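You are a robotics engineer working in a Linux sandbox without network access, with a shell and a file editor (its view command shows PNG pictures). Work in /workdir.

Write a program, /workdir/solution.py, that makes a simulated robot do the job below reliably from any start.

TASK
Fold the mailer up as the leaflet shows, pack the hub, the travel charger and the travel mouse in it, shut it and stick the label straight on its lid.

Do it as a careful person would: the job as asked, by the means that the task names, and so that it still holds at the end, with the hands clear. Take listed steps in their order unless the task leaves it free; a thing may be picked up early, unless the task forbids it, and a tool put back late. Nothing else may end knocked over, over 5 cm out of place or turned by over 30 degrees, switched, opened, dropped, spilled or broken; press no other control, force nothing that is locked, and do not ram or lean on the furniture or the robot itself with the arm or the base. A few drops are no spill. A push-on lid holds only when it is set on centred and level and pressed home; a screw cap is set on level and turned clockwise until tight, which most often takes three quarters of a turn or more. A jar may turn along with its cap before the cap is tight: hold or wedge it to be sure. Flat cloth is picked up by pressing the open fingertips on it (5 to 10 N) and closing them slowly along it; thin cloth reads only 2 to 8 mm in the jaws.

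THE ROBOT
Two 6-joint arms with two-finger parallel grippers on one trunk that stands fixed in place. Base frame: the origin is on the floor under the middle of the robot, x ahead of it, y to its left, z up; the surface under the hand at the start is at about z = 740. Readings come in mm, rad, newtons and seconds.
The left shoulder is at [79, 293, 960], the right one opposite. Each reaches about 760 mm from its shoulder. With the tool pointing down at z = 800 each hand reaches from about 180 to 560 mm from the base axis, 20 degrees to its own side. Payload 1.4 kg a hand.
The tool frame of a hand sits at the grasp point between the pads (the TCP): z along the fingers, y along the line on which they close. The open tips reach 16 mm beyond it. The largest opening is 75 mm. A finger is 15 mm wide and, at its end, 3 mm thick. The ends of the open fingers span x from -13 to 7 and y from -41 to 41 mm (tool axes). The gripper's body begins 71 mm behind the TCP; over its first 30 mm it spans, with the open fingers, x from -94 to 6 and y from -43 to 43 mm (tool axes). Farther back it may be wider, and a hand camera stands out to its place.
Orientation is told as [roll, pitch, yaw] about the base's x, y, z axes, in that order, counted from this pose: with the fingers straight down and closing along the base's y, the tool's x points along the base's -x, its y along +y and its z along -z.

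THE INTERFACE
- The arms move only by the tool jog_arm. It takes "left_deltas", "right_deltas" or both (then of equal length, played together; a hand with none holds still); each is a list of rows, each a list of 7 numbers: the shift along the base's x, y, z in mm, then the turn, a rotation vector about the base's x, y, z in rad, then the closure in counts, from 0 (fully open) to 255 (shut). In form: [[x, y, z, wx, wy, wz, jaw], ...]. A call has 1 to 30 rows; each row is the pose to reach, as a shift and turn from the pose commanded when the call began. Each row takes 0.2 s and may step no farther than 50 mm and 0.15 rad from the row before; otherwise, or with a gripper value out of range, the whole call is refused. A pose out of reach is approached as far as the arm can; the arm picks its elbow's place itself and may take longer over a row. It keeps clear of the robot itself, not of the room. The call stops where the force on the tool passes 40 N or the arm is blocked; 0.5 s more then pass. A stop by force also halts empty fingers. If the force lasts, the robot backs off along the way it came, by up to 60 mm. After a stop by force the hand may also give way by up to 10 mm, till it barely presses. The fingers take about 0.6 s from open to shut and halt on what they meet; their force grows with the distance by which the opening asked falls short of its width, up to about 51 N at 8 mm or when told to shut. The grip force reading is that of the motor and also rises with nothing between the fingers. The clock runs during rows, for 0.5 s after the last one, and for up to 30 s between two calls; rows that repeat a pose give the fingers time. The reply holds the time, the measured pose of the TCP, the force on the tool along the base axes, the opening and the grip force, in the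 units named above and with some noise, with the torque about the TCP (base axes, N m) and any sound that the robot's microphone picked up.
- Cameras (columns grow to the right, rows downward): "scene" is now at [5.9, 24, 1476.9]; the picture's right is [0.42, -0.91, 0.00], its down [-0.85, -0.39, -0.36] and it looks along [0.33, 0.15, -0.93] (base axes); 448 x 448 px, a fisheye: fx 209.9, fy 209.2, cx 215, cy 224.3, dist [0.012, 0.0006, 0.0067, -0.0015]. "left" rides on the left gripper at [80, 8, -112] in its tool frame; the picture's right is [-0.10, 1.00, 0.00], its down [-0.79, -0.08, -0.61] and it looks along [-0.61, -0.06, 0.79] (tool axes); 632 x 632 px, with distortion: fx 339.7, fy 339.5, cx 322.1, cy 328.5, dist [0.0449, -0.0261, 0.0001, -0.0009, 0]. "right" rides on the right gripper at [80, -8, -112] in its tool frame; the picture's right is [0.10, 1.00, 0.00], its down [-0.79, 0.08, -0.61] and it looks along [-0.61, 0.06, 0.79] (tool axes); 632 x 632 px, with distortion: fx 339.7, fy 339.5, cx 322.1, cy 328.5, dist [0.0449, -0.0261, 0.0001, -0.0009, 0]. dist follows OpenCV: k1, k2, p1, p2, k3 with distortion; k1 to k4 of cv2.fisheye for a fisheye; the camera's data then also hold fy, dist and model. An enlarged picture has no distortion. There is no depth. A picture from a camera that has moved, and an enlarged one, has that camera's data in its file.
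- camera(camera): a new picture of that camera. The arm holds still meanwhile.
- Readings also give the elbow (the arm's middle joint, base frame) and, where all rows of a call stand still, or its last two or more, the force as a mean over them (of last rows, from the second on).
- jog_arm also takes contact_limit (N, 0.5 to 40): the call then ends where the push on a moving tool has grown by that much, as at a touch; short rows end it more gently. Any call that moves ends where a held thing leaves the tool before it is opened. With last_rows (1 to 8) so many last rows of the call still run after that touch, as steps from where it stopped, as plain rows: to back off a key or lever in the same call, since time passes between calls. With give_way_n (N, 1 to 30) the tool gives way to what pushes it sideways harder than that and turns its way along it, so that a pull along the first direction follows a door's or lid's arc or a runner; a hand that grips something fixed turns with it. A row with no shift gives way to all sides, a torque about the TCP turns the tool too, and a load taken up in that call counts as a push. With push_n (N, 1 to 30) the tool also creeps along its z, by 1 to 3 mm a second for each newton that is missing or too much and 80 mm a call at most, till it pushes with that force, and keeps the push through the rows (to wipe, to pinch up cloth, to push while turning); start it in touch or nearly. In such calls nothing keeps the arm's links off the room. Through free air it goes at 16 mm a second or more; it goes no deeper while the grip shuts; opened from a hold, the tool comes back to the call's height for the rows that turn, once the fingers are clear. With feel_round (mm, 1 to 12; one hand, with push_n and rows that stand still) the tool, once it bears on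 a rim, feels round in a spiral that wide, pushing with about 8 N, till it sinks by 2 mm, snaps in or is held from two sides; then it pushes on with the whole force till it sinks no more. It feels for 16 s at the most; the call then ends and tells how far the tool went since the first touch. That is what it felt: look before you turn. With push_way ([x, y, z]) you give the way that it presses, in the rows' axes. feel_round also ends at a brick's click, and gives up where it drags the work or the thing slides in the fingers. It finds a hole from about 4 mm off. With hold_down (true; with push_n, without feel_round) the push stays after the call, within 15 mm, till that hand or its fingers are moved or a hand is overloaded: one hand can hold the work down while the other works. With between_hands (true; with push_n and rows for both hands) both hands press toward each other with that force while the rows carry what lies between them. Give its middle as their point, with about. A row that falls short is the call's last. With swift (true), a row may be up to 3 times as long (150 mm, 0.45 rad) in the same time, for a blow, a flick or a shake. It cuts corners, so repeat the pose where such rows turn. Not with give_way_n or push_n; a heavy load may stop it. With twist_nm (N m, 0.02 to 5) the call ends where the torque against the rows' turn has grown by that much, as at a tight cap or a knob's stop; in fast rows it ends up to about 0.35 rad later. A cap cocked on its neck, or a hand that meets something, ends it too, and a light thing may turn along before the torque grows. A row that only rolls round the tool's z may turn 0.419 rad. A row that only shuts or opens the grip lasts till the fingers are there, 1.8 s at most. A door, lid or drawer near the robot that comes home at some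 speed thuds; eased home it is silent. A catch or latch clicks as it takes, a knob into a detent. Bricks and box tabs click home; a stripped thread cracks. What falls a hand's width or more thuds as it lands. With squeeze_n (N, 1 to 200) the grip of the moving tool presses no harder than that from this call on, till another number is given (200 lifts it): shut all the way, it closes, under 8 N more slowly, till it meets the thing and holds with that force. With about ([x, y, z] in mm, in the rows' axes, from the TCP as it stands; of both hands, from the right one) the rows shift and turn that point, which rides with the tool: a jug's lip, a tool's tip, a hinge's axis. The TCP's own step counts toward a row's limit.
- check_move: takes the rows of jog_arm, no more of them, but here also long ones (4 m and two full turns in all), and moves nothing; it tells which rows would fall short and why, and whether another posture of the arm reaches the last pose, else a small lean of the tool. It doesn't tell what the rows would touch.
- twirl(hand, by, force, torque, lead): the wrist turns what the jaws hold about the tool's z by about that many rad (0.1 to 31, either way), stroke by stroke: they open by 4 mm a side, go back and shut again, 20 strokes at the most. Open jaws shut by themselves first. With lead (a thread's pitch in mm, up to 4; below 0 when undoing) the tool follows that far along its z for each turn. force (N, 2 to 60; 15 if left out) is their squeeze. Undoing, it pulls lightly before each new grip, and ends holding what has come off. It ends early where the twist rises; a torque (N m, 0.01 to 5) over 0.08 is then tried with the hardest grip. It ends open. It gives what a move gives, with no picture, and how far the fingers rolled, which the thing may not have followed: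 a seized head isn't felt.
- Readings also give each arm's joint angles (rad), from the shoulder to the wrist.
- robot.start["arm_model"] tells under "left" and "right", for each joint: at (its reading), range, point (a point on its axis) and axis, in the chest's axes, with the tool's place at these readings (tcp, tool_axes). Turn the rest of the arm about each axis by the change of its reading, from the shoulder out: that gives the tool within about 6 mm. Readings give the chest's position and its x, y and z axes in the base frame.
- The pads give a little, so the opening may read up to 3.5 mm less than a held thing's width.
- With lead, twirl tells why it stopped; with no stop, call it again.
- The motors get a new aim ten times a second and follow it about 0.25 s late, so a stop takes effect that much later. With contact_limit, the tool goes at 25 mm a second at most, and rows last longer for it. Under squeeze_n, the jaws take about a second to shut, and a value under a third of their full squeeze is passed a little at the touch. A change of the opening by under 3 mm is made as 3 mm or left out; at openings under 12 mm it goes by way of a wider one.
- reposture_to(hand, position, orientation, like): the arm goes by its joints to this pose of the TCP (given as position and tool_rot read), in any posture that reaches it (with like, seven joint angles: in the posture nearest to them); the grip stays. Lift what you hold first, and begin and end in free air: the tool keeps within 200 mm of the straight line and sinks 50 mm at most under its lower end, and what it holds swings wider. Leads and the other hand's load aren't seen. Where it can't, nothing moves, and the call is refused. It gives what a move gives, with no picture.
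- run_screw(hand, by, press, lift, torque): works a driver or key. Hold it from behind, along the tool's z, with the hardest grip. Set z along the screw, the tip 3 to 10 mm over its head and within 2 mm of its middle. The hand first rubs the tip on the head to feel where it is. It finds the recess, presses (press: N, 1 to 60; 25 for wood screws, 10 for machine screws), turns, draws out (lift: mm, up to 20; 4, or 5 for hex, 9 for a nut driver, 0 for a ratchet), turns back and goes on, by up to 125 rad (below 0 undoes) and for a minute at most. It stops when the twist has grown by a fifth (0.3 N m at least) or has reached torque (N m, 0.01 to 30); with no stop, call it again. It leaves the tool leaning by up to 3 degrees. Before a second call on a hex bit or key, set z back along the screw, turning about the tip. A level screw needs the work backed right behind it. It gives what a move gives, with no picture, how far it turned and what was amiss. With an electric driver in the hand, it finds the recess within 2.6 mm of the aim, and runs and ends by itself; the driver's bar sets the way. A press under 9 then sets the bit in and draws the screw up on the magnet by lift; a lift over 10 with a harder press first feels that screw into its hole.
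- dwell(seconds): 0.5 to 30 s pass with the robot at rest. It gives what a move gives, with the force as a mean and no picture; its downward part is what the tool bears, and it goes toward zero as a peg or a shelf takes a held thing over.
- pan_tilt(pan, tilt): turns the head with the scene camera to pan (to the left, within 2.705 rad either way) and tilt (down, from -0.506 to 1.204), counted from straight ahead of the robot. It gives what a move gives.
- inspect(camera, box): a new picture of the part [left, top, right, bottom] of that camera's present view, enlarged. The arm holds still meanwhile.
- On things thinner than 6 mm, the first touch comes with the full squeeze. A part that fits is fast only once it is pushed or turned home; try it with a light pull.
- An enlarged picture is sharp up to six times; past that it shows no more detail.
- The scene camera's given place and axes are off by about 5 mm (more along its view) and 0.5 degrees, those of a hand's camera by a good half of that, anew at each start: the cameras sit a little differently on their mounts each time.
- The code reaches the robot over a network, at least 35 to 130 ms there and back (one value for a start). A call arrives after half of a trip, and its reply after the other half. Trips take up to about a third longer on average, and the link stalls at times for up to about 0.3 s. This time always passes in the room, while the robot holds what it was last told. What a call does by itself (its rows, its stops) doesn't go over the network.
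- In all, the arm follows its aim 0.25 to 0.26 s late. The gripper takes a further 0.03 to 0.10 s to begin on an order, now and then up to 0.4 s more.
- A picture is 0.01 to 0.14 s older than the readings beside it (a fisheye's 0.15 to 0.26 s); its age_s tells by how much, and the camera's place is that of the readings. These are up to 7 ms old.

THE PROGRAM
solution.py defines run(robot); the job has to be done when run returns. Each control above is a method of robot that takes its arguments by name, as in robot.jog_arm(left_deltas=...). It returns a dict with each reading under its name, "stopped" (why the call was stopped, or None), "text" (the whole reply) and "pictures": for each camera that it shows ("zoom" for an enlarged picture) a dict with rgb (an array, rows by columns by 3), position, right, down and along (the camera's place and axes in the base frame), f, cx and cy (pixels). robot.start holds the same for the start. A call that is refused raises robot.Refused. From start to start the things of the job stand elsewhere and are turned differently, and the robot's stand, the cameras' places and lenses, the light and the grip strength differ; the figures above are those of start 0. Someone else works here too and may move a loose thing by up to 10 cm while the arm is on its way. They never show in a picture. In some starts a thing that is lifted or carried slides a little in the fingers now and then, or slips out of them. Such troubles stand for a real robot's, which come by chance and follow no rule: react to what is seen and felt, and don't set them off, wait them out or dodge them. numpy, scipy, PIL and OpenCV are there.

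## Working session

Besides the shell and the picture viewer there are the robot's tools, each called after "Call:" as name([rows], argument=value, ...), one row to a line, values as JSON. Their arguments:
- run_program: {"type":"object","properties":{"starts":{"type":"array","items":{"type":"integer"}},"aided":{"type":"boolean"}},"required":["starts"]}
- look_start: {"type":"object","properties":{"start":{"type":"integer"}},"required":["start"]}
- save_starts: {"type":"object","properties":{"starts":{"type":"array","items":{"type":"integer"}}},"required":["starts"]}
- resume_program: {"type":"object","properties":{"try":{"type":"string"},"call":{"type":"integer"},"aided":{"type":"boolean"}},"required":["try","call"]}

Start 0 reads:
t: 0.0
left_position: [353.1, 176.6, 956.0]
left_tool_rot: [0.009, 0.002, -0.005]
left_ft_force: [-0.8, -0.1, -0.3]
left_moment: [0.0, -0.02, -0.04]
left_opening: 75.0
left_grasp_force: 0.0
left_joint angles: [0.356, 0.34, 0.0, 1.522, 1.285, 1.58, 0.351]
left_elbow: [161.1, 262.1, 1208.9]
right_position: [311.7, -119.9, 1000.5]
right_tool_rot: [0.007, -0.003, 0.005]
right_ft_force: [0.0, -1.0, 0.6]
right_moment: [0.01, -0.01, 0.01]
right_opening: 75.0
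right_grasp_force: 0.1
right_joint angles: [0.545, 0.284, 0.0, 1.415, 1.433, 1.567, 0.539]
right_elbow: [141.0, -250.9, 1212.9]
chest position: [-0.0, -0.0, 960.1]
chest axes: [[1.0, 0.0, 0.0], [0.0, 1.0, 0.0], [0.0, 0.0, 1.0]]
head pan, tilt: [0.433, 1.201]
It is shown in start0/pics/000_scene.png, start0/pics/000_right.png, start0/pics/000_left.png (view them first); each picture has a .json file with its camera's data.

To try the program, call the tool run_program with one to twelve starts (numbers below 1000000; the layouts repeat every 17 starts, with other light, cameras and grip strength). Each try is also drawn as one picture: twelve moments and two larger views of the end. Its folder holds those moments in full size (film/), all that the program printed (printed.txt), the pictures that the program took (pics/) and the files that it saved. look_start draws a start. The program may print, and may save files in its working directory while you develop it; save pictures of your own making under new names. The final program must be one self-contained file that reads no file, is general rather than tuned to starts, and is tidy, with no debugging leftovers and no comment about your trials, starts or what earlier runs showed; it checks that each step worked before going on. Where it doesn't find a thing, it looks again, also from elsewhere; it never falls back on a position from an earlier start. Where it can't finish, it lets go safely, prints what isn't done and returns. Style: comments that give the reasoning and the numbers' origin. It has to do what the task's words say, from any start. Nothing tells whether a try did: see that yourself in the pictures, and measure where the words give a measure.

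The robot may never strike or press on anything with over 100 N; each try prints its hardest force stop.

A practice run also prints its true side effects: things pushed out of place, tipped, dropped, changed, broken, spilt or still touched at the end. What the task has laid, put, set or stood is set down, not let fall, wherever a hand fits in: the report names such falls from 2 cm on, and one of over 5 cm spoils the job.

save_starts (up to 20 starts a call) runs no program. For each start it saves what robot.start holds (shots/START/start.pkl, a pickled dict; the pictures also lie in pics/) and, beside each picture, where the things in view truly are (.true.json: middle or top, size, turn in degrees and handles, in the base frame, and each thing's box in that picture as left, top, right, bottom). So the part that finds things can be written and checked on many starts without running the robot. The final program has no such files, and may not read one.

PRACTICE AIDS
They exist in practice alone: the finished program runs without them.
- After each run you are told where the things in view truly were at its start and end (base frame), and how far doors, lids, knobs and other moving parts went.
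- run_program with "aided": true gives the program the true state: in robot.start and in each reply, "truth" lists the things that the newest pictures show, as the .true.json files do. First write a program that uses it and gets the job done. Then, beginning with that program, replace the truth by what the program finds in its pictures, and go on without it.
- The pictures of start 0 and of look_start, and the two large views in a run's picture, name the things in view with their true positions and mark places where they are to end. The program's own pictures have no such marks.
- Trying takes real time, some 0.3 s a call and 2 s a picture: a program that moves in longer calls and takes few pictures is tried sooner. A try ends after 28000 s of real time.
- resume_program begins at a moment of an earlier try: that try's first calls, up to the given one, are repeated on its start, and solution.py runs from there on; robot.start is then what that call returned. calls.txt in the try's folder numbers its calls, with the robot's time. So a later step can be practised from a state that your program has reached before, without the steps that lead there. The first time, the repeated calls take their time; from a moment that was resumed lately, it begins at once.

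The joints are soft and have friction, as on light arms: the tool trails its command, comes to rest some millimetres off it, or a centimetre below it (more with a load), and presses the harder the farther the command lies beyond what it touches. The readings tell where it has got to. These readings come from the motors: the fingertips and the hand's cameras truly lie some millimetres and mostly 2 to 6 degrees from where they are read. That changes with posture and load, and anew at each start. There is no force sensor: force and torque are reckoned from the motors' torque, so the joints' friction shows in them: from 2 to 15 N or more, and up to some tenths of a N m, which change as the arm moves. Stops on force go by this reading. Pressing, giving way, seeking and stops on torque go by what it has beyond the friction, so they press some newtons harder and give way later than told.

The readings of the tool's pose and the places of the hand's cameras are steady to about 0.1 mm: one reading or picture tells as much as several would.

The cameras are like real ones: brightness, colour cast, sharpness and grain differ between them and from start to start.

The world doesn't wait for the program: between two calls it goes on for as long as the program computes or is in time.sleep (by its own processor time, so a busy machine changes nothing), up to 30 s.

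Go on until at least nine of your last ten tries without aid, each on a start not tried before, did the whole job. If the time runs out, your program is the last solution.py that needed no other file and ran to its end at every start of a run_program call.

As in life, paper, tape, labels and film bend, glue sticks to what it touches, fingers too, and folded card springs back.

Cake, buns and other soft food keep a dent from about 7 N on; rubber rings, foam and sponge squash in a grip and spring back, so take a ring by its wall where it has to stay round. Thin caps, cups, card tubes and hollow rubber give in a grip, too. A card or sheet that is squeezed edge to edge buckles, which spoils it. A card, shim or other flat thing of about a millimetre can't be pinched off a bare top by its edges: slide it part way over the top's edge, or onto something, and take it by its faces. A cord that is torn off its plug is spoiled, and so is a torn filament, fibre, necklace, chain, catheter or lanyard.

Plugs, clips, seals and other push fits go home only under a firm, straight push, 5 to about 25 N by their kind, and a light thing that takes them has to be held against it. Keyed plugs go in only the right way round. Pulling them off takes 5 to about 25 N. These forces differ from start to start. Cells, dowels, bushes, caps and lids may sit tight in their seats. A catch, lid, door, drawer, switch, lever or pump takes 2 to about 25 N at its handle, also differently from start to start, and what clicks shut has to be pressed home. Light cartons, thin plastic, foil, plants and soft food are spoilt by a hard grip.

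```bash
cd /workdir; ls -laR . | head -50; cat start0/pics/*.json; nproc; free -g; python3 -c "import cv2, scipy, numpy; print(cv2.__version__, scipy.__version__, numpy.__version__)"
```

```text
.:
total 16
drwxr-xr-x  4 agent agent 4096 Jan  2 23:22 .
drwxr-xr-x 22 root  root  4096 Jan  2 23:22 ..
drwxr-xr-x  2 agent agent 4096 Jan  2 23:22 pics
drwxr-xr-x  3 agent agent 4096 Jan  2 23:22 start0

./pics:
total 8
drwxr-xr-x 2 agent agent 4096 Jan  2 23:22 .
drwxr-xr-x 4 agent agent 4096 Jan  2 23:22 ..

./start0:
total 12
drwxr-xr-x 3 agent agent 4096 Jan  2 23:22 .
drwxr-xr-x 4 agent agent 4096 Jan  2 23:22 ..
drwxr-xr-x 2 agent agent 4096 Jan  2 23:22 pics

./start0/pics:
total 1156
drwxr-xr-x 2 agent agent   4096 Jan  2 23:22 .
drwxr-xr-x 3 agent agent   4096 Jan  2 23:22 ..
-rw-r--r-- 1 agent agent    274 Jan  1  1970 000_left.json
-rw-r--r-- 1 agent agent 398355 Jan  1  1970 000_left.png
-rw-r--r-- 1 agent agent    275 Jan  1  1970 000_right.json
-rw-r--r-- 1 agent agent 515883 Jan  1  1970 000_right.png
-rw-r--r-- 1 agent agent    266 Jan  1  1970 000_scene.json
-rw-r--r-- 1 agent agent 244336 Jan  1  1970 000_scene.png
{"position": [273.8, 183.3, 1068.7], "right": [0.1011, 0.9948, 0.0095], "down": [0.7885, -0.086, 0.609], "along": [0.6067, -0.0541, -0.7931], "f": 339.7, "cx": 322.1, "cy": 328.5, "fy": 339.5, "dist": [0.0449, -0.0261, 0.0001, -0.0009, 0], "model": "radial", "age_s": 0.046}{"position": [231.3, -127.7, 1112.8], "right": [-0.1038, 0.9946, 0.0077], "down": [0.7855, 0.0771, 0.614], "along": [0.6102, 0.0699, -0.7892], "f": 339.7, "cx": 322.1, "cy": 328.5, "fy": 339.5, "dist": [0.0449, -0.0261, 0.0001, -0.0009, 0], "model": "radial", "age_s": 0.042}{"position": [5.9, 24.0, 1476.9], "right": [0.4192, -0.9079, 0.0], "down": [-0.8462, -0.3907, -0.3624], "along":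 [0.329, 0.1519, -0.932], "f": 209.9, "cx": 215.0, "cy": 224.3, "fy": 209.2, "dist": [0.012, 0.0006, 0.0067, -0.0015], "model": "fisheye", "age_s": 0.179}2
               total        used        free      shared  buff/cache   available
Mem:               3           0           3           0           0           3
Swap:              0           0           0
4.12.0 1.16.1 2.3.5
```

View /workdir/start0/pics/000_scene.png

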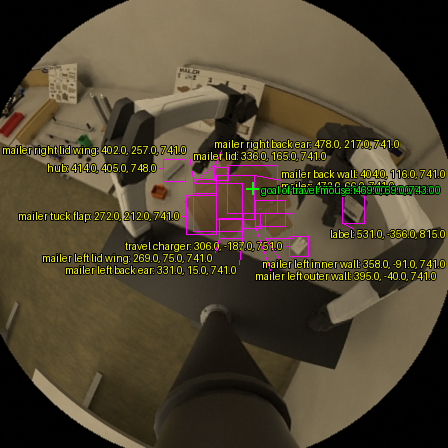

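View /workdir/start0/pics/000_right.png

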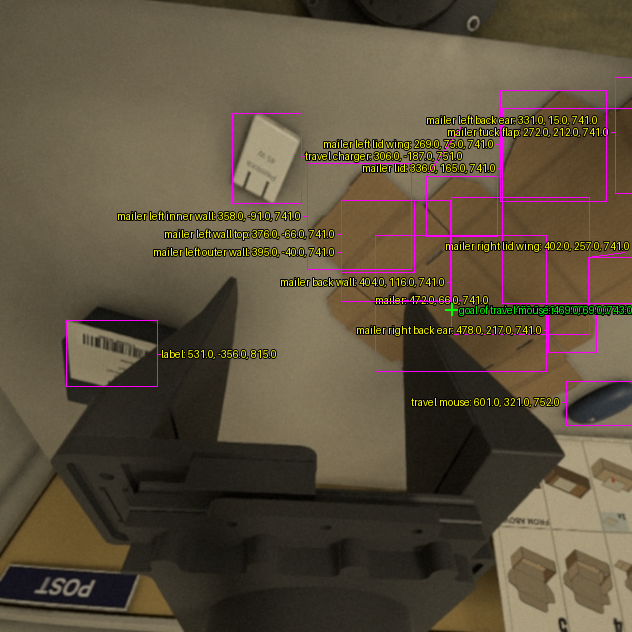

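View /workdir/start0/pics/000_left.png

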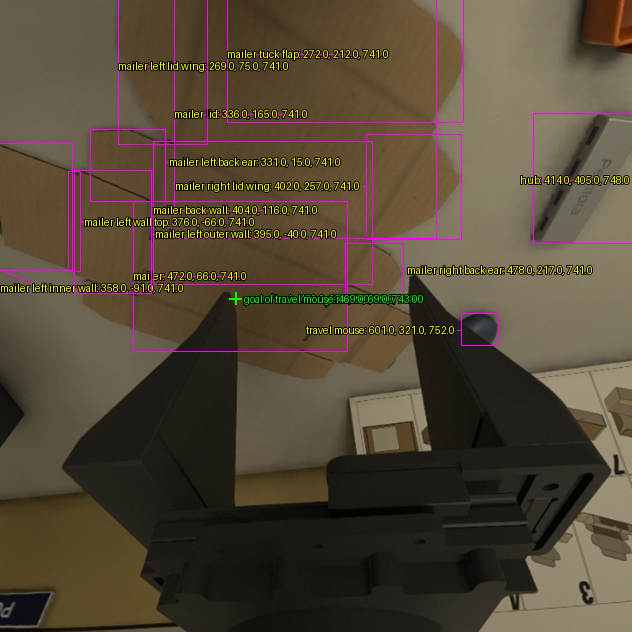

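Call:
save_starts(starts=[0,1,2,3,4,5,6,7,8,9,10,11,12,13,14,15,16])

```text
shots/0: start.pkl, pics/000_scene.true.json, pics/000_right.true.json, pics/000_left.true.json
shots/1: start.pkl, pics/000_scene.true.json, pics/000_right.true.json, pics/000_left.true.json
shots/2: start.pkl, pics/000_scene.true.json, pics/000_right.true.json, pics/000_left.true.json
shots/3: start.pkl, pics/000_scene.true.json, pics/000_right.true.json, pics/000_left.true.json
shots/4: start.pkl, pics/000_scene.true.json, pics/000_right.true.json, pics/000_left.true.json
shots/5: start.pkl, pics/000_scene.true.json, pics/000_right.true.json, pics/000_left.true.json
shots/6: start.pkl, pics/000_scene.true.json, pics/000_right.true.json, pics/000_left.true.json
shots/7: start.pkl, pics/000_scene.true.json, pics/000_right.true.json, pics/000_left.true.json
shots/8: start.pkl, pics/000_scene.true.json, pics/000_right.true.json, pics/000_left.true.json
shots/9: start.pkl, pics/000_scene.true.json, pics/000_right.true.json, pics/000_left.true.json
shots/10: start.pkl, pics/000_scene.true.json, pics/000_right.true.json, pics/000_left.true.json
shots/11: start.pkl, pics/000_scene.true.json, pics/000_right.true.json, pics/000_left.true.json
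shots/12: start.pkl, pics/000_scene.true.json, pics/000_right.true.json, pics/000_left.true.json
shots/13: start.pkl, pics/000_scene.true.json, pics/000_right.true.json, pics/000_left.true.json
shots/14: start.pkl, pics/000_scene.true.json, pics/000_right.true.json, pics/000_left.true.json
shots/15: start.pkl, pics/000_scene.true.json, pics/000_right.true.json, pics/000_left.true.json
shots/16: start.pkl, pics/000_scene.true.json, pics/000_right.true.json, pics/000_left.true.json
```

Call:
look_start(start=1)

```text
t: 0.0
left_position: [293.3, 162.8, 983.6]
left_tool_rot: [0.0, -0.009, -0.005]
left_ft_force: [-0.1, 0.0, -0.5]
left_moment: [-0.01, -0.02, 0.0]
left_opening: 74.9
left_grasp_force: 0.0
left_joint angles: [0.463, 0.134, 0.0, 1.667, 1.333, 1.574, 0.457]
left_elbow: [109.0, 274.9, 1221.9]
right_position: [313.6, -117.8, 955.5]
right_tool_rot: [-0.002, -0.005, 0.007]
right_ft_force: [-0.7, -0.2, 0.0]
right_moment: [-0.02, 0.01, 0.01]
right_opening: 74.9
right_grasp_force: 0.0
right_joint angles: [0.552, 0.293, 0.0, 1.585, 1.26, 1.574, 0.546]
right_elbow: [142.0, -249.0, 1213.0]
chest position: [0.1, -0.1, 960.1]
chest axes: [[1.0, 0.0004, 0.0], [-0.0004, 1.0, 0.0], [0.0, 0.0, 1.0]]
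head pan, tilt: [0.325, 1.031]
pictures: runs/002_start1/pics/000_scene.png, runs/002_start1/pics/000_right.png, runs/002_start1/pics/000_left.png
```

```bash
cd /workdir; ls shots/0 shots/0/pics; cat shots/0/pics/000_scene.true.json; echo; python3 -c "
import pickle
d=pickle.load(open('shots/0/start.pkl','rb'))
for k,v in d.items():
    if k=='pictures':
        for c,p in v.items(): print(c,{a:(b if a!='rgb' else b.shape) for a,b in p.items()})
    else: print(k,':',v)
"
```

```text
shots/0:
pics
start.pkl

shots/0/pics:
000_left.json
000_left.png
000_left.true.json
000_right.json
000_right.png
000_right.true.json
000_scene.json
000_scene.png
000_scene.true.json
{"time_s": 0.0, "things": [{"name": "mailer", "centre": [472.0, 66.0, 741.0], "size": [206.0, 113.0, 3.0], "yaw": 54.0, "tilt": 0, "foot_top_z": [740.0, 743.0], "box": [227, 165, 277, 213]}, {"name": "hub", "centre": [414.0, 405.0, 748.0], "size": [105.0, 34.0, 17.0], "yaw": -14.0, "tilt": 0, "foot_top_z": [740.0, 757.0], "box": [163, 159, 185, 181]}, {"name": "mailer inside", "top": [469.0, 69.0, 743.0], "size": [162.0, 86.0], "yaw": 54.0}, {"name": "travel charger", "centre": [306.0, -187.0, 751.0], "size": [44.0, 64.0, 22.0], "yaw": -113.0, "tilt": 0, "foot_top_z": [740.0, 762.0], "box": [289, 236, 308, 256]}, {"name": "travel mouse", "centre": [601.0, 321.0, 752.0], "size": [55.0, 95.0, 23.0], "yaw": -124.0, "tilt": 0, "foot_top_z": [740.0, 763.0]}, {"name": "label", "centre": [531.0, -356.0, 815.0], "size": [102.0, 91.0, 0.0], "yaw": -105.0, "tilt": 0, "foot_top_z": [814.0, 816.0], "box": [342, 193, 364, 223]}, {"name": "mailer lid", "centre": [336.0, 165.0, 741.0], "moves": "turns", "axis": [0.59, 0.81, 0.0], "pivot": [381.0, 133.0, 741.0], "now": -0.0, "shut_open": [90.0, 0.0], "box": [193, 183, 242, 231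]}, {"name": "mailer back wall", "centre": [404.0, 116.0, 741.0], "moves": "turns", "axis": [0.59, 0.81, 0.0], "pivot": [427.0, 100.0, 741.0], "now": -0.0, "shut_open": [90.0, 0.0], "box": [216, 175, 254, 219]}, {"name": "mailer tuck flap", "centre": [272.0, 212.0, 741.0], "handles": [[258.0, 222.0, 741.0]], "moves": "turns", "axis": [0.59, 0.81, 0.0], "pivot": [292.0, 198.0, 741.0], "now": -0.0, "shut_open": [90.0, 0.0], "box": [186, 195, 216, 234]}, {"name": "mailer right lid wing", "centre": [402.0, 257.0, 741.0], "handles": [[403.0, 280.0, 741.0]], "moves": "turns", "axis": [0.81, -0.59, 0.0], "pivot": [392.0, 239.0, 741.0], "now": 0.0, "shut_open": [90.0, 0.0], "box": [193, 179, 216, 193]}, {"name": "mailer left lid wing", "centre": [269.0, 75.0, 741.0], "handles": [[248.0, 66.0, 741.0]], "moves": "turns", "axis": [-0.81, 0.59, 0.0], "pivot": [283.0, 90.0, 741.0], "now": 0.0, "shut_open": [90.0, 0.0], "box": [219, 218, 242, 238]}, {"name": "mailer right back ear", "centre": [478.0, 217.0, 741.0], "handles": [[493.0, 230.0, 741.0]], "moves": "turns", "axis": [0.81, -0.59, 0.0], "pivot": [462.0, 198.0, 741.0], "now": 0.0, "shut_open": [90.0, 0.0], "box": [214, 167, 228, 180]}, {"name": "mailer left inner wall", "centre": [358.0, -91.0, 741.0], "handles": [[346.0, -108.0, 741.0]], "moves": "turns", "axis": [-0.81, 0.59, 0.0], "pivot": [374.0, -69.0, 741.0], "now": 0.0, "shut_open": [90.0, 0.0], "box": [265, 213, 293, 238]}, {"name": "mailer left back ear", "centre": [331.0, 15.0, 741.0], "handles": [[323.0, -4.0, 741.0]], "moves": "turns", "axis": [-0.81, 0.59, 0.0], "pivot": [344.0, 36.0, 741.0], "now": 0.0, "shut_open": [90.0, 0.0], "box": [243, 213, 260, 228]}, {"name": "mailer left wall top", "centre": [376.0, -66.0, 741.0], "moves": "turns", "axis": [-0.81, 0.59,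 0.0], "pivot": [378.0, -63.0, 741.0], "now": 0.0, "shut_open": [90.0, 0.0]}, {"name": "mailer left outer wall", "centre": [395.0, -40.0, 741.0], "moves": "turns", "axis": [-0.81, 0.59, 0.0], "pivot": [412.0, -17.0, 741.0], "now": -0.0, "shut_open": [90.0, 0.0], "box": [255, 200, 285, 226]}]}
stopped : None
text : t: 0.0
left_position: [353.1, 176.6, 956.0]
left_tool_rot: [0.009, 0.002, -0.005]
left_ft_force: [-0.8, -0.1, -0.3]
left_moment: [0.0, -0.02, -0.04]
left_opening: 75.0
left_grasp_force: 0.0
left_joint angles: [0.356, 0.34, 0.0, 1.522, 1.285, 1.58, 0.351]
left_elbow: [161.1, 262.1, 1208.9]
right_position: [311.7, -119.9, 1000.5]
right_tool_rot: [0.007, -0.003, 0.005]
right_ft_force: [0.0, -1.0, 0.6]
right_moment: [0.01, -0.01, 0.01]
right_opening: 75.0
right_grasp_force: 0.1
right_joint angles: [0.545, 0.284, 0.0, 1.415, 1.433, 1.567, 0.539]
right_elbow: [141.0, -250.9, 1212.9]
chest position: [-0.0, -0.0, 960.1]
chest axes: [[1.0, 0.0, 0.0], [0.0, 1.0, 0.0], [0.0, 0.0, 1.0]]
head pan, tilt: [0.433, 1.201]
t : 0.0
left_position : [353.1, 176.6, 956.0]
left_tool_rot : [0.009, 0.002, -0.005]
left_ft_force : [-0.8, -0.1, -0.3]
left_moment : [0.0, -0.02, -0.04]
left_opening : 75.0
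left_grasp_force : 0.0
left_joint angles : [0.356, 0.34, 0.0, 1.522, 1.285, 1.58, 0.351]
left_elbow : [161.1, 262.1, 1208.9]
right_position : [311.7, -119.9, 1000.5]
right_tool_rot : [0.007, -0.003, 0.005]
right_ft_force : [0.0, -1.0, 0.6]
right_moment : [0.01, -0.01, 0.01]
right_opening : 75.0
right_grasp_force : 0.1
right_joint angles : [0.545, 0.284, 0.0, 1.415, 1.433, 1.567, 0.539]
right_elbow : [141.0, -250.9, 1212.9]
chest position : [-0.0, -0.0, 960.1]
chest axes : [[1.0, 0.0, 0.0], [0.0, 1.0, 0.0], [0.0, 0.0, 1.0]]
head pan, tilt : [0.433, 1.201]
scene {'position': array([   5.9,   24. , 1476.9]), 'right': array([ 0.4192, -0.9079,  0.    ]), 'down': array([-0.8462, -0.3907, -0.3624]), 'along': array([ 0.329 ,  0.1519, -0.932 ]), 'f': 209.9, 'cx': 215.0, 'cy': 224.3, 'fy': 209.2, 'dist': array([ 0.012 ,  0.0006,  0.0067, -0.0015]), 'model': 'fisheye', 'age_s': 0.179, 'rgb': (448, 448, 3)}
right {'position': array([ 231.3, -127.7, 1112.8]), 'right': array([-0.1038,  0.9946,  0.0077]), 'down': array([0.7855, 0.0771, 0.614 ]), 'along': array([ 0.6102,  0.0699, -0.7892]), 'f': 339.7, 'cx': 322.1, 'cy': 328.5, 'fy': 339.5, 'dist': array([ 0.0449, -0.0261,  0.0001, -0.0009,  0.    ]), 'model': 'radial', 'age_s': 0.042, 'rgb': (632, 632, 3)}
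left {'position': array([ 273.8,  183.3, 1068.7]), 'right': array([0.1011, 0.9948, 0.0095]), 'down': array([ 0.7885, -0.086 ,  0.609 ]), 'along': array([ 0.6067, -0.0541, -0.7931]), 'f': 339.7, 'cx': 322.1, 'cy': 328.5, 'fy': 339.5, 'dist': array([ 0.0449, -0.0261,  0.0001, -0.0009,  0.    ]), 'model': 'radial', 'age_s': 0.046, 'rgb': (632, 632, 3)}
arm_model : {'left': {'at': [0.35535, 0.34034, 0.0, 1.52123, 1.28456, 1.57882, 0.35029], 'range': [[-2.58309, 3.01942], [-1.53589, 2.05949], [0.0, 0.0], [0.03491, 3.05433], [-1.53589, 1.53589], [0.03491, 3.10669], [-2.05949, 2.05949]], 'point': [[60.0, 300.0, -40.9], [78.7, 293.0, 0.0], [78.7, 293.0, 0.0], [161.4, 262.4, 248.9], [397.6, 174.7, 236.1], [434.3, 161.1, 161.9], [397.2, 175.2, 126.8]], 'axis': [[0.0, 0.0, -1.0], [0.3478, 0.9376, 0.0], [0.0, 0.0, 0.0], [0.3478, 0.9376, 0.0], [0.3478, 0.9376, 0.0], [0.9375, -0.3478, -0.0045], [0.0014, -0.0091, 1.0]], 'slides': [False, False, False, False, False, False, False], 'tcp': [353.0, 176.6, -4.1], 'tool_axes': [[-1.0, 0.0051, 0.0015], [0.0051, 0.9999, 0.0091], [-0.0014, 0.0091, -1.0]]}, 'right': {'at': [0.54524, 0.28501, 0.0, 1.41616, 1.43379, 1.56643, 0.54], 'range': [[-2.58309, 3.01942], [-1.53589, 2.05949], [0.0, 0.0], [0.03491, 3.05433], [-1.53589, 1.53589], [0.03491, 3.10669], [-2.05949, 2.05949]], 'point': [[60.0, -300.0, -40.9], [77.1, -289.6, 0.0], [77.1, -289.6, 0.0], [140.5, -251.1, 253.4], [354.9, -121.1, 281.0], [389.1, -100.4, 207.2], [355.5, -120.6, 171.7]], 'axis': [[0.0, 0.0, 1.0], [-0.5187, 0.855, 0.0], [0.0, 0.0, 0.0], [-0.5187, 0.855, 0.0], [-0.5187, 0.855, 0.0], [-0.855, -0.5187, -0.0066], [0.0034, 0.0071, -1.0]], 'slides': [False, False, False, False, False, False, False], 'tcp': [311.9, -119.9, 40.5], 'tool_axes': [[-1.0, -0.0052, -0.0034], [-0.0052, 1.0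, 0.0071], [0.0034, 0.0071, -1.0]]}}
```

View /workdir/runs/002_start1/pics/000_scene.png

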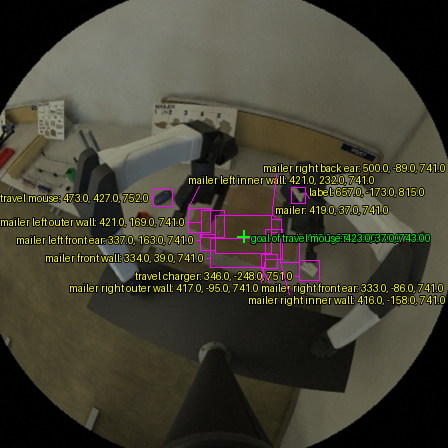

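```bash
cd /workdir; mkdir -p dev; cat > dev/tab.py <<'E'
import json,pickle,numpy as np,sys
for s in range(17):
    T={}
    for c in ['scene','left','right']:
        for t in json.load(open(f'shots/{s}/pics/000_{c}.true.json'))['things']: T[t['name']]=t
    d=pickle.load(open(f'shots/{s}/start.pkl','rb'))
    print('==',s,d['head pan, tilt'],d['chest position'])
    for n,t in T.items():
        if 'moves' not in t: print('   ',n,t.get('centre',t.get('top')),t.get('size'),t.get('yaw'), t.get('tilt'))
    m=np.array(T['mailer']['centre'])
    for n in ['mailer back wall','mailer lid','mailer front wall']:
        if n in T:
            v=np.array(T[n]['pivot'])-m
            print('      ',n,round(np.degrees(np.arctan2(v[1],v[0]))),round(np.linalg.norm(v)))
E
python3 dev/tab.py
python3 -c "
import pickle,numpy as np
from PIL import Image
ims=[pickle.load(open(f'shots/{s}/start.pkl','rb'))['pictures']['scene']['rgb'][60:330,80:420] for s in range(17)]
ims.append(ims[0]*0)
Image.fromarray(np.vstack([np.hstack(ims[i*3:i*3+3]) for i in range(3)])).resize((340*3*3//2,270*3*3//2),Image.LANCZOS).save('dev/a.png')
Image.fromarray(np.vstack([np.hstack(ims[9+i*3:9+i*3+3]) for i in range(3)])).resize((340*3*3//2,270*3*3//2),Image.LANCZOS).save('dev/b.png')
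"
```

```text
== 0 [0.433, 1.201] [-0.0, -0.0, 960.1]
    mailer [472.0, 66.0, 741.0] [206.0, 113.0, 3.0] 54.0 0
    hub [414.0, 405.0, 748.0] [105.0, 34.0, 17.0] -14.0 0
    mailer inside [469.0, 69.0, 743.0] [162.0, 86.0] 54.0 None
    travel charger [306.0, -187.0, 751.0] [44.0, 64.0, 22.0] -113.0 0
    travel mouse [601.0, 321.0, 752.0] [55.0, 95.0, 23.0] -124.0 0
    label [531.0, -356.0, 815.0] [102.0, 91.0, 0.0] -105.0 0
       mailer back wall 143 56
       mailer lid 144 113
== 1 [0.325, 1.031] [0.1, -0.1, 960.1]
    mailer [419.0, 37.0, 741.0] [206.0, 113.0, 3.0] -91.0 0
    hub [558.0, 265.0, 748.0] [105.0, 34.0, 17.0] -106.0 0
    mailer inside [423.0, 37.0, 743.0] [162.0, 86.0] -91.0 None
    travel charger [346.0, -248.0, 751.0] [44.0, 64.0, 22.0] -26.0 0
    travel mouse [473.0, 427.0, 752.0] [55.0, 95.0, 23.0] -119.0 0
    label [657.0, -173.0, 815.0] [102.0, 91.0, 0.0] -52.0 0
       mailer front wall 179 57
== 2 [-0.017, 1.201] [-0.1, 0.2, 960.2]
    mailer [435.0, 22.0, 741.0] [206.0, 113.0, 3.0] 164.0 0
    hub [351.0, 223.0, 748.0] [105.0, 34.0, 17.0] -82.0 0
    mailer inside [434.0, 18.0, 743.0] [162.0, 86.0] 164.0 None
    travel charger [322.0, -296.0, 751.0] [44.0, 64.0, 22.0] -152.0 0
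    travel mouse [535.0, 248.0, 752.0] [55.0, 95.0, 23.0] -135.0 0
    label [488.0, -443.0, 815.0] [102.0, 91.0, 0.0] -71.0 0
       mailer lid -106 114
       mailer front wall 74 56
== 3 [-0.239, 1.201] [-0.1, -0.1, 960.1]
    mailer [315.0, -21.0, 741.0] [206.0, 113.0, 3.0] -85.0 0
    hub [334.0, 278.0, 748.0] [105.0, 34.0, 17.0] 172.0 0
    mailer inside [319.0, -21.0, 743.0] [162.0, 86.0] -85.0 None
    travel charger [288.0, -392.0, 751.0] [44.0, 64.0, 22.0] -67.0 0
    travel mouse [526.0, 177.0, 752.0] [55.0, 95.0, 23.0] -99.0 0
    label [393.0, -411.0, 815.0] [102.0, 91.0, 0.0] -112.0 0
       mailer back wall 5 56
       mailer front wall -175 57
== 4 [-0.524, 1.201] [0.2, -0.1, 959.9]
    mailer [394.0, -4.0, 741.0] [206.0, 113.0, 3.0] -104.0 0
    hub [432.0, 314.0, 748.0] [105.0, 34.0, 17.0] 101.0 0
    mailer inside [397.0, -5.0, 743.0] [162.0, 86.0] -104.0 None
    travel charger [374.0, -386.0, 751.0] [44.0, 64.0, 22.0] -171.0 0
    travel mouse [529.0, 340.0, 752.0] [55.0, 95.0, 23.0] -67.0 0
    label [494.0, -256.0, 815.0] [102.0, 91.0, 0.0] -119.0 0
    orange clip caddy [340.0, 400.0, 759.0] [56.0, 52.0, 38.0] -84.0 0
    label feeder [526.0, -274.0, 777.0] [120.0, 118.0, 75.0] -119.0 0
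       mailer back wall -15 56
       mailer front wall 167 57
== 5 [-0.066, 1.201] [-0.1, 0.1, 960.2]
    mailer [480.0, 81.0, 741.0] [206.0, 113.0, 3.0] 146.0 0
    hub [422.0, 401.0, 748.0] [105.0, 34.0, 17.0] 172.0 0
    mailer inside [477.0, 77.0, 743.0] [162.0, 86.0] 146.0 None
    travel charger [316.0, -321.0, 751.0] [44.0, 64.0, 22.0] -165.0 0
    travel mouse [503.0, 289.0, 752.0] [55.0, 95.0, 23.0] 77.0 0
    label [515.0, -237.0, 815.0] [102.0, 91.0, 0.0] -97.0 0
    orange clip caddy [290.0, 400.0, 759.0] [56.0, 52.0, 38.0] -84.0 0
       mailer lid -124 114
       mailer front wall 57 56
== 6 [-0.319, 1.127] [-0.0, 0.1, 960.2]
    mailer [457.0, -67.0, 741.0] [206.0, 113.0, 3.0] -159.0 0
    hub [565.0, 141.0, 748.0] [105.0, 34.0, 17.0] -79.0 0
    mailer inside [459.0, -71.0, 743.0] [162.0, 86.0] -159.0 None
    travel charger [391.0, -544.0, 751.0] [44.0, 64.0, 22.0] 140.0 0
    travel mouse [327.0, 118.0, 752.0] [55.0, 95.0, 23.0] -66.0 0
    label [643.0, -379.0, 815.0] [102.0, 91.0, 0.0] -118.0 0
    orange clip caddy [340.0, 250.0, 759.0] [56.0, 52.0, 38.0] -84.0 0
       mailer back wall -68 57
       mailer front wall 112 57
== 7 [0.215, 1.073] [-0.0, 0.1, 959.9]
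    mailer [358.0, -92.0, 741.0] [206.0, 113.0, 3.0] -104.0 0
    hub [520.0, 311.0, 748.0] [105.0, 34.0, 17.0] -163.0 0
    mailer inside [362.0, -93.0, 743.0] [162.0, 86.0] -104.0 None
    travel charger [306.0, -412.0, 751.0] [44.0, 64.0, 22.0] -144.0 0
    travel mouse [523.0, 188.0, 752.0] [55.0, 95.0, 23.0] -72.0 0
    label [630.0, -369.0, 815.0] [102.0, 91.0, 0.0] -87.0 0
    orange clip caddy [340.0, 300.0, 759.0] [56.0, 52.0, 38.0] -84.0 0
       mailer back wall -13 57
       mailer lid -14 113
       mailer front wall 166 57
== 8 [0.216, 1.189] [0.0, -0.0, 960.2]
    mailer [412.0, -159.0, 741.0] [206.0, 113.0, 3.0] 19.0 0
    hub [399.0, 338.0, 748.0] [105.0, 34.0, 17.0] -67.0 0
    mailer inside [410.0, -156.0, 743.0] [162.0, 86.0] 19.0 None
    travel charger [299.0, -445.0, 751.0] [44.0, 64.0, 22.0] -27.0 0
    travel mouse [463.0, 470.0, 752.0] [55.0, 95.0, 23.0] 97.0 0
    label [388.0, -397.0, 815.0] [102.0, 91.0, 0.0] -81.0 0
    orange clip caddy [290.0, 350.0, 759.0] [56.0, 52.0, 38.0] -84.0 0
    label feeder [425.0, -391.0, 777.0] [120.0, 118.0, 75.0] -81.0 0
       mailer back wall 110 56
       mailer front wall -72 57
== 9 [0.222, 0.949] [-0.1, 0.0, 960.1]
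    mailer [388.0, -195.0, 741.0] [206.0, 113.0, 3.0] -109.0 0
    hub [471.0, 414.0, 748.0] [105.0, 34.0, 17.0] -112.0 0
    mailer inside [392.0, -197.0, 743.0] [162.0, 86.0] -109.0 None
    travel charger [336.0, -501.0, 751.0] [44.0, 64.0, 22.0] -22.0 0
    travel mouse [318.0, 129.0, 752.0] [55.0, 95.0, 23.0] 85.0 0
    label [508.0, -458.0, 815.0] [102.0, 91.0, 0.0] -121.0 0
       mailer front wall 161 56
== 10 [0.166, 0.661] [-0.1, -0.1, 960.0]
    mailer [463.0, -139.0, 741.0] [206.0, 113.0, 3.0] 34.0 0
    hub [600.0, 290.0, 748.0] [105.0, 34.0, 17.0] -77.0 0
    mailer inside [461.0, -135.0, 743.0] [162.0, 86.0] 34.0 None
    travel charger [447.0, -354.0, 751.0] [44.0, 64.0, 22.0] 97.0 0
    travel mouse [408.0, 263.0, 752.0] [55.0, 95.0, 23.0] 101.0 0
    label [676.0, -366.0, 815.0] [102.0, 91.0, 0.0] -73.0 0
       mailer back wall 123 56
       mailer lid 124 113
== 11 [-0.244, 1.201] [-0.0, 0.2, 960.1]
    mailer [438.0, -112.0, 741.0] [206.0, 113.0, 3.0] -58.0 0
    hub [386.0, 141.0, 748.0] [105.0, 34.0, 17.0] 24.0 0
    mailer inside [442.0, -109.0, 743.0] [162.0, 86.0] -58.0 None
    travel charger [312.0, -460.0, 751.0] [44.0, 64.0, 22.0] -16.0 0
    travel mouse [544.0, 191.0, 752.0] [55.0, 95.0, 23.0] -13.0 0
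    label [460.0, -405.0, 815.0] [102.0, 91.0, 0.0] -118.0 0
    orange clip caddy [340.0, 300.0, 759.0] [56.0, 52.0, 38.0] -84.0 0
    label feeder [493.0, -423.0, 777.0] [120.0, 118.0, 75.0] -118.0 0
       mailer front wall -147 56
== 12 [-0.295, 1.033] [-0.2, -0.0, 960.0]
    mailer [415.0, -124.0, 741.0] [206.0, 113.0, 3.0] -105.0 0
    hub [381.0, 288.0, 748.0] [105.0, 34.0, 17.0] -59.0 0
    mailer inside [419.0, -125.0, 743.0] [162.0, 86.0] -105.0 None
    travel charger [250.0, -357.0, 751.0] [44.0, 64.0, 22.0] 58.0 0
    travel mouse [288.0, 62.0, 752.0] [55.0, 95.0, 23.0] 178.0 0
    label [432.0, -462.0, 815.0] [102.0, 91.0, 0.0] -102.0 0
    label feeder [469.0, -469.0, 777.0] [120.0, 118.0, 75.0] -102.0 0
       mailer front wall 165 56
== 13 [0.478, 0.925] [0.2, 0.1, 959.9]
    mailer [428.0, 73.0, 741.0] [206.0, 113.0, 3.0] -68.0 0
    hub [637.0, 309.0, 748.0] [105.0, 34.0, 17.0] -99.0 0
    mailer inside [431.0, 74.0, 743.0] [162.0, 86.0] -68.0 None
    travel charger [435.0, -226.0, 751.0] [44.0, 64.0, 22.0] -64.0 0
    travel mouse [484.0, 335.0, 752.0] [55.0, 95.0, 23.0] 107.0 0
    label [588.0, -209.0, 815.0] [102.0, 91.0, 0.0] -124.0 0
    orange clip caddy [340.0, 450.0, 759.0] [56.0, 52.0, 38.0] -84.0 0
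       mailer front wall -157 57
== 14 [-0.375, 1.201] [-0.2, -0.1, 959.9]
    mailer [370.0, -189.0, 741.0] [206.0, 113.0, 3.0] -98.0 0
    hub [529.0, 223.0, 748.0] [105.0, 34.0, 17.0] -122.0 0
    mailer inside [373.0, -190.0, 743.0] [162.0, 86.0] -98.0 None
    travel charger [465.0, -383.0, 751.0] [44.0, 64.0, 22.0] 99.0 0
    travel mouse [532.0, 74.0, 752.0] [55.0, 95.0, 23.0] -38.0 0
    label [628.0, -420.0, 815.0] [102.0, 91.0, 0.0] -96.0 0
    orange clip caddy [290.0, 250.0, 759.0] [56.0, 52.0, 38.0] -84.0 0
    grooved post [545.0, 700.0, 876.0] [32.0, 24.0, 248.0] -90.0 0
== 15 [-0.178, 1.201] [0.2, -0.0, 960.0]
    mailer [440.0, -98.0, 741.0] [206.0, 113.0, 3.0] 162.0 0
    hub [528.0, 287.0, 748.0] [105.0, 34.0, 17.0] 153.0 0
    mailer inside [439.0, -102.0, 743.0] [162.0, 86.0] 162.0 None
    travel charger [486.0, -411.0, 751.0] [44.0, 64.0, 22.0] 11.0 0
    travel mouse [326.0, 215.0, 752.0] [55.0, 95.0, 23.0] -22.0 0
    label [600.0, -354.0, 815.0] [102.0, 91.0, 0.0] -86.0 0
    orange clip caddy [290.0, 350.0, 759.0] [56.0, 52.0, 38.0] -84.0 0
       mailer back wall -107 57
       mailer front wall 71 56
== 16 [0.19, 1.201] [-0.0, 0.1, 959.9]
    mailer [478.0, -76.0, 741.0] [206.0, 113.0, 3.0] -122.0 0
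    hub [546.0, 299.0, 748.0] [105.0, 34.0, 17.0] -76.0 0
    mailer inside [482.0, -78.0, 743.0] [162.0, 86.0] -122.0 None
    travel charger [448.0, -389.0, 751.0] [44.0, 64.0, 22.0] 128.0 0
    travel mouse [392.0, 235.0, 752.0] [55.0, 95.0, 23.0] 4.0 0
    label [644.0, -365.0, 815.0] [102.0, 91.0, 0.0] -122.0 0
    orange clip caddy [390.0, 350.0, 759.0] [56.0, 52.0, 38.0] -84.0 0
       mailer front wall 148 57
```

View /workdir/dev/a.png

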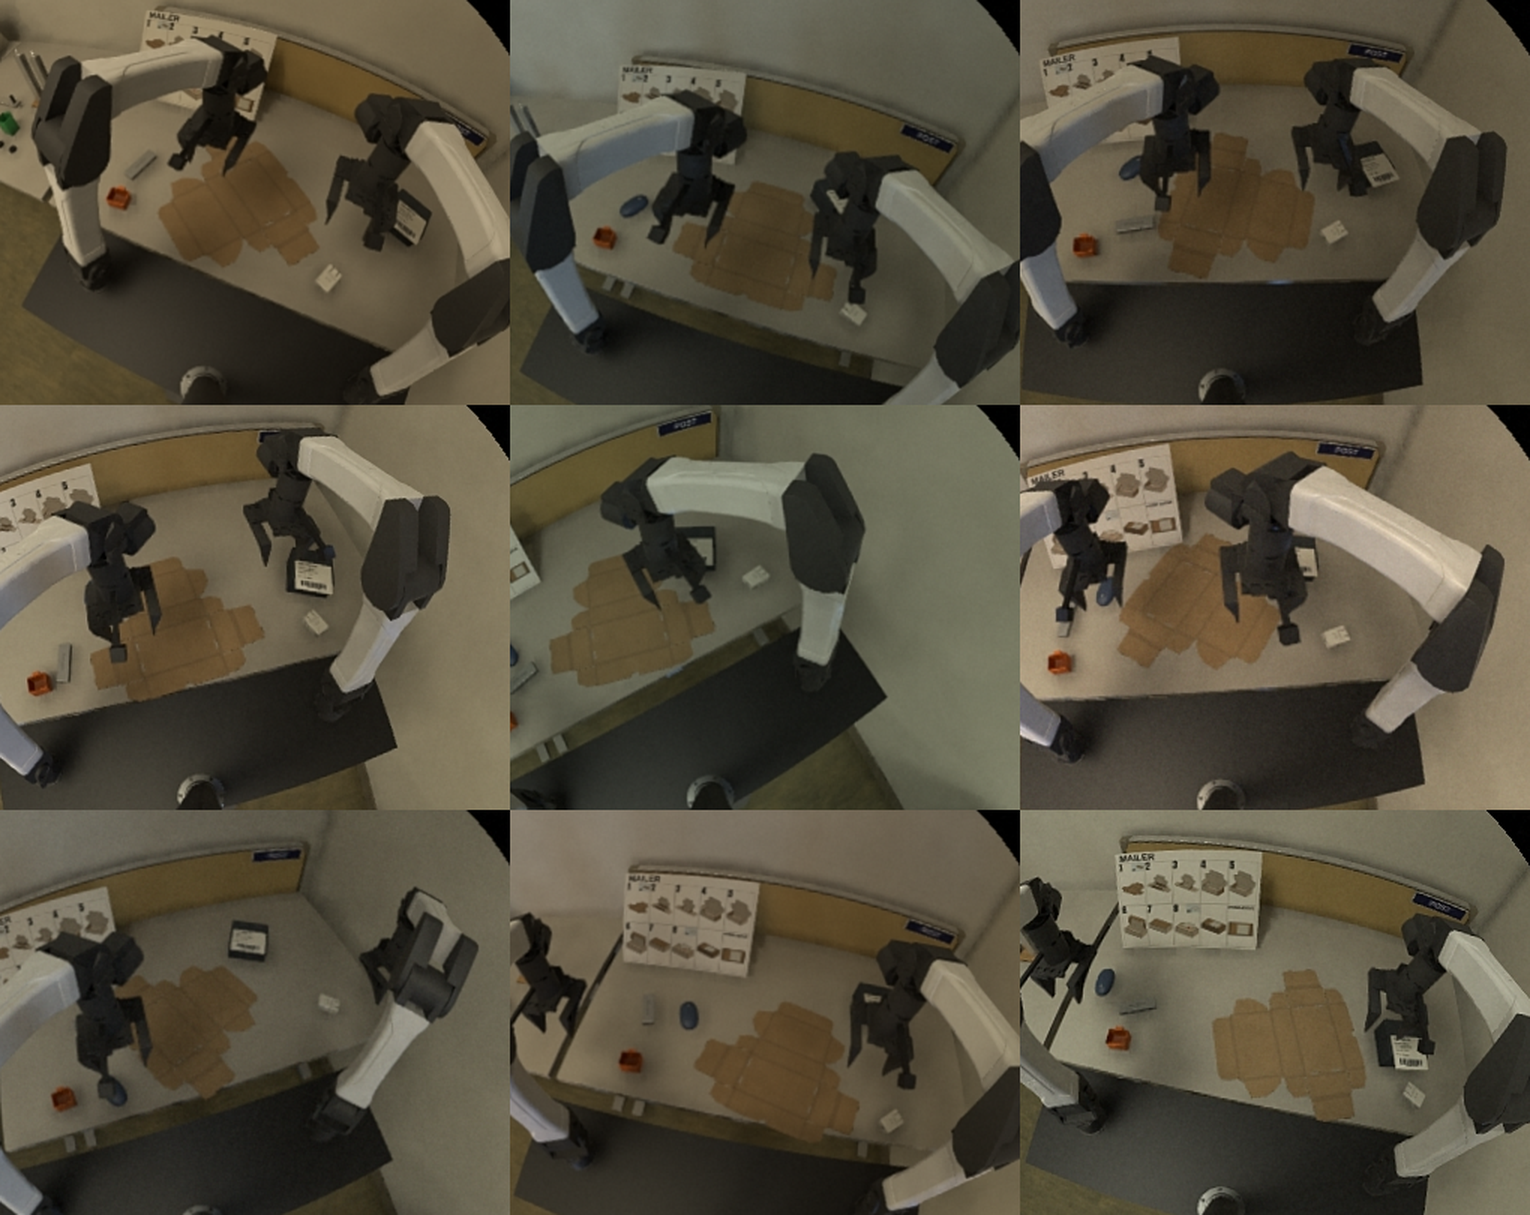

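```bash
cd /workdir; cat > solution.py <<'E'
import numpy as np, json
from PIL import Image
def run(robot):
    s=robot.start
    print([m for m in dir(robot) if not m.startswith('_')])
    L=np.array(s['left_position']);R=np.array(s['right_position'])
    tl=np.array([200,560,1000.])-L; tr=np.array([200,-560,1000.])-R
    n=12
    r=robot.jog_arm(left_deltas=[list(tl*(i+1)/n)+[0,0,0,0] for i in range(n)],right_deltas=[list(tr*(i+1)/n)+[0,0,0,0] for i in range(n)])
    print(r['text']); print(r.keys(), r['pictures'].keys())
    r=robot.pan_tilt(pan=0.0,tilt=1.0)
    print(r['text'])
    r=robot.camera(camera='scene')
    print(r['text'])
    print(json.dumps(r.get('truth')))
    p=r['pictures']['scene']
    def proj(P):
        d=np.array(P)-p['position']; x,y,z=d@p['right'],d@p['down'],d@p['along']
        th=np.arctan2(np.hypot(x,y),z); rr=np.hypot(x,y)
        return p['cx']+p['f']*th*x/rr,p['cy']+p['fy']*th*y/rr
    for P,w in [([720,230,850],50),([720,320,880],22),([720,160,880],22),([700,320,800],22),([700,160,800],22),([400,-100,740],70),([400,-100,740],40),([650,-369,800],25),([450,0,740],150)]:
        u,v=proj(P)
        r=robot.inspect(camera='scene',box=[int(u-w),int(v-w),int(u+w),int(v+w)])
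        print(r['text'],{k:(v if k!='rgb' else v.shape) for k,v in r['pictures']['zoom'].items()})
E
```

```text
(no output)
```

Call:
run_program(starts=[7], aided=true)

```text
start 7: the program ran to its end; ended at 5 s after 12 calls; force stops 0; side effects: none; picture: runs/003_start7/film.png
truly, at the start (base frame, mm): mailer middle [358.0, -92.0, 741.0], turned -104.0 degrees; hub middle [520.0, 311.0, 748.0], turned -163.0 degrees; mailer inside top [362.0, -93.0, 743.0], turned -104.0 degrees; travel charger middle [306.0, -412.0, 751.0], turned -144.0 degrees; travel mouse middle [523.0, 188.0, 752.0], turned -72.0 degrees; label middle [630.0, -369.0, 815.0], turned -87.0 degrees; orange clip caddy middle [340.0, 300.0, 759.0], turned -84.0 degrees; mailer right outer wall middle [326.0, -220.0, 741.0], turned to -0.0 degrees (shut 90.0, open 0.0); mailer right wall top middle [318.0, -250.0, 741.0], turned to 0.0 degrees (shut 90.0, open 0.0); mailer right inner wall middle [311.0, -281.0, 741.0], turned to 0.0 degrees (shut 90.0, open 0.0); mailer right front ear middle [247.0, -192.0, 741.0], turned to -0.0 degrees (shut 90.0, open 0.0); mailer right back ear middle [409.0, -233.0, 741.0], turned to 0.0 degrees (shut 90.0, open 0.0); mailer front wall middle [276.0, -71.0, 741.0], turned to 0.0 degrees (shut 90.0, open 0.0); mailer back wall middle [441.0, -112.0, 741.0], turned to -0.0 degrees (shut 90.0, open 0.0); mailer right lid wing middle [495.0, -242.0, 741.0], turned to 0.0 degrees (shut 90.0, open 0.0); mailer lid middle [522.0, -133.0, 741.0], turned to -0.0 degrees (shut 90.0, open 0.0)
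truly, at the end (base frame, mm): mailer middle [358.0, -92.0, 741.0], turned -104.0 degrees; hub middle [520.0, 311.0, 748.0], turned -163.0 degrees; mailer inside top [362.0, -93.0, 743.0], turned -104.0 degrees; travel charger middle [306.0, -412.0, 751.0], turned -144.0 degrees; travel mouse middle [523.0, 188.0, 752.0], turned -72.0 degrees; label middle [630.0, -369.0, 815.0], turned -87.0 degrees; orange clip caddy middle [340.0, 300.0, 759.0], turned -84.0 degrees; mailer right inner wall middle [311.0, -281.0, 741.0], turned to 0.0 degrees (shut 90.0, open 0.0); mailer right wall top middle [318.0, -250.0, 741.0], turned to 0.0 degrees (shut 90.0, open 0.0); green pen cup middle [441.0, 855.0, 777.0], turned -90.0 degrees; mailer right outer wall middle [326.0, -220.0, 741.0], turned to -0.0 degrees (shut 90.0, open 0.0)
truly, parts that move: mailer right outer wall turns from 90 (shut) to 0 (open) degrees: -0 at the start, -0 to -0 on the way, -0 at the end; mailer right wall top turns from 90 (shut) to 0 (open) degrees: 0 at the start, 0 to 0 on the way, 0 at the end; mailer right inner wall turns from 90 (shut) to 0 (open) degrees: 0 at the start, 0 to 0 on the way, 0 at the end; mailer right front ear turns from 90 (shut) to 0 (open) degrees: -0 at the start, -0 to -0 on the way, -0 at the end; mailer right back ear turns from 90 (shut) to 0 (open) degrees: 0 at the start, 0 to 0 on the way, 0 at the end; mailer front wall turns from 90 (shut) to 0 (open) degrees: 0 at the start, 0 to 0 on the way, 0 at the end; mailer back wall turns from 90 (shut) to 0 (open) degrees: -0 at the start, -0 to -0 on the way, -0 at the end; mailer right lid wing turns from 90 (shut) to 0 (open) degrees: 0 at the start, 0 to 0 on the way, 0 at the end
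([  25.5,    0. , 1489.6]), 'right': array([ 4.e-04, -1.e+00,  0.e+00]), 'down': array([-8.426e-01, -4.000e-04, -5.385e-01]), 'along': array([ 5.385e-01,  2.000e-04, -8.426e-01]), 'f': 1671.2, 'cx': 840.8, 'cy': 725.3, 'age_s': 0.217, 'rgb': (448, 448, 3)}
7.96 times; it has an f, cx and cy of its own {'position': array([  25.5,    0. , 1489.6]), 'right': array([ 4.e-04, -1.e+00,  0.e+00]), 'down': array([-8.426e-01, -4.000e-04, -5.385e-01]), 'along': array([ 5.385e-01,  2.000e-04, -8.426e-01]), 'f': 1671.2, 'cx': 538.4, 'cy': 725.3, 'age_s': 0.223, 'rgb': (448, 448, 3)}
7.96 times; it has an f, cx and cy of its own {'position': array([  25.5,    0. , 1489.6]), 'right': array([ 4.e-04, -1.e+00,  0.e+00]), 'down': array([-8.426e-01, -4.000e-04, -5.385e-01]), 'along': array([ 5.385e-01,  2.000e-04, -8.426e-01]), 'f': 1671.2, 'cx': 804.2, 'cy': 588.8, 'age_s': 0.207, 'rgb': (448, 448, 3)}
7.96 times; it has an f, cx and cy of its own {'position': array([  25.5,    0. , 1489.6]), 'right': array([ 4.e-04, -1.e+00,  0.e+00]), 'down': array([-8.426e-01, -4.000e-04, -5.385e-01]), 'along': array([ 5.385e-01,  2.000e-04, -8.426e-01]), 'f': 1671.2, 'cx': 516.0, 'cy': 585.3, 'age_s': 0.2, 'rgb': (448, 448, 3)}
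2.82 times; it has an f, cx and cy of its own {'position': array([  25.5,    0. , 1489.6]), 'right': array([ 4.e-04, -1.e+00,  0.e+00]), 'down': array([-8.426e-01, -4.000e-04, -5.385e-01]), 'along': array([ 5.385e-01,  2.000e-04, -8.426e-01]), 'f': 592.5, 'cx': 138.4, 'cy': 149.3, 'age_s': 0.217, 'rgb': (448, 448, 3)}
5.28 times; it has an f, cx and cy of its own {'position': array([  25.5,    0. , 1489.6]), 'right': array([ 4.e-04, -1.e+00,  0.e+00]), 'down': array([-8.426e-01, -4.000e-04, -5.385e-01]), 'along': array([ 5.385e-01,  2.000e-04, -8.426e-01]), 'f': 1107.5, 'cx': 82.5, 'cy': 100.4, 'age_s': 0.223, 'rgb': (448, 448, 3)}
7.34 times; it has an f, cx and cy of its own {'position': array([  25.5,    0. , 1489.6]), 'right': array([ 4.e-04, -1.e+00,  0.e+00]), 'down': array([-8.426e-01, -4.000e-04, -5.385e-01]), 'along': array([ 5.385e-01,  2.000e-04, -8.426e-01]), 'f': 1541.6, 'cx': -405.9, 'cy': 495.2, 'age_s': 0.207, 'rgb': (448, 448, 3)}
0.94 times; it has an f, cx and cy of its own {'position': array([  25.5,    0. , 1489.6]), 'right': array([ 4.e-04, -1.e+00,  0.e+00]), 'down': array([-8.426e-01, -4.000e-04, -5.385e-01]), 'along': array([ 5.385e-01,  2.000e-04, -8.426e-01]), 'f': 197.9, 'cx': 223.8, 'cy': 200.1, 'age_s': 0.223, 'rgb': (448, 448, 3)}
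```

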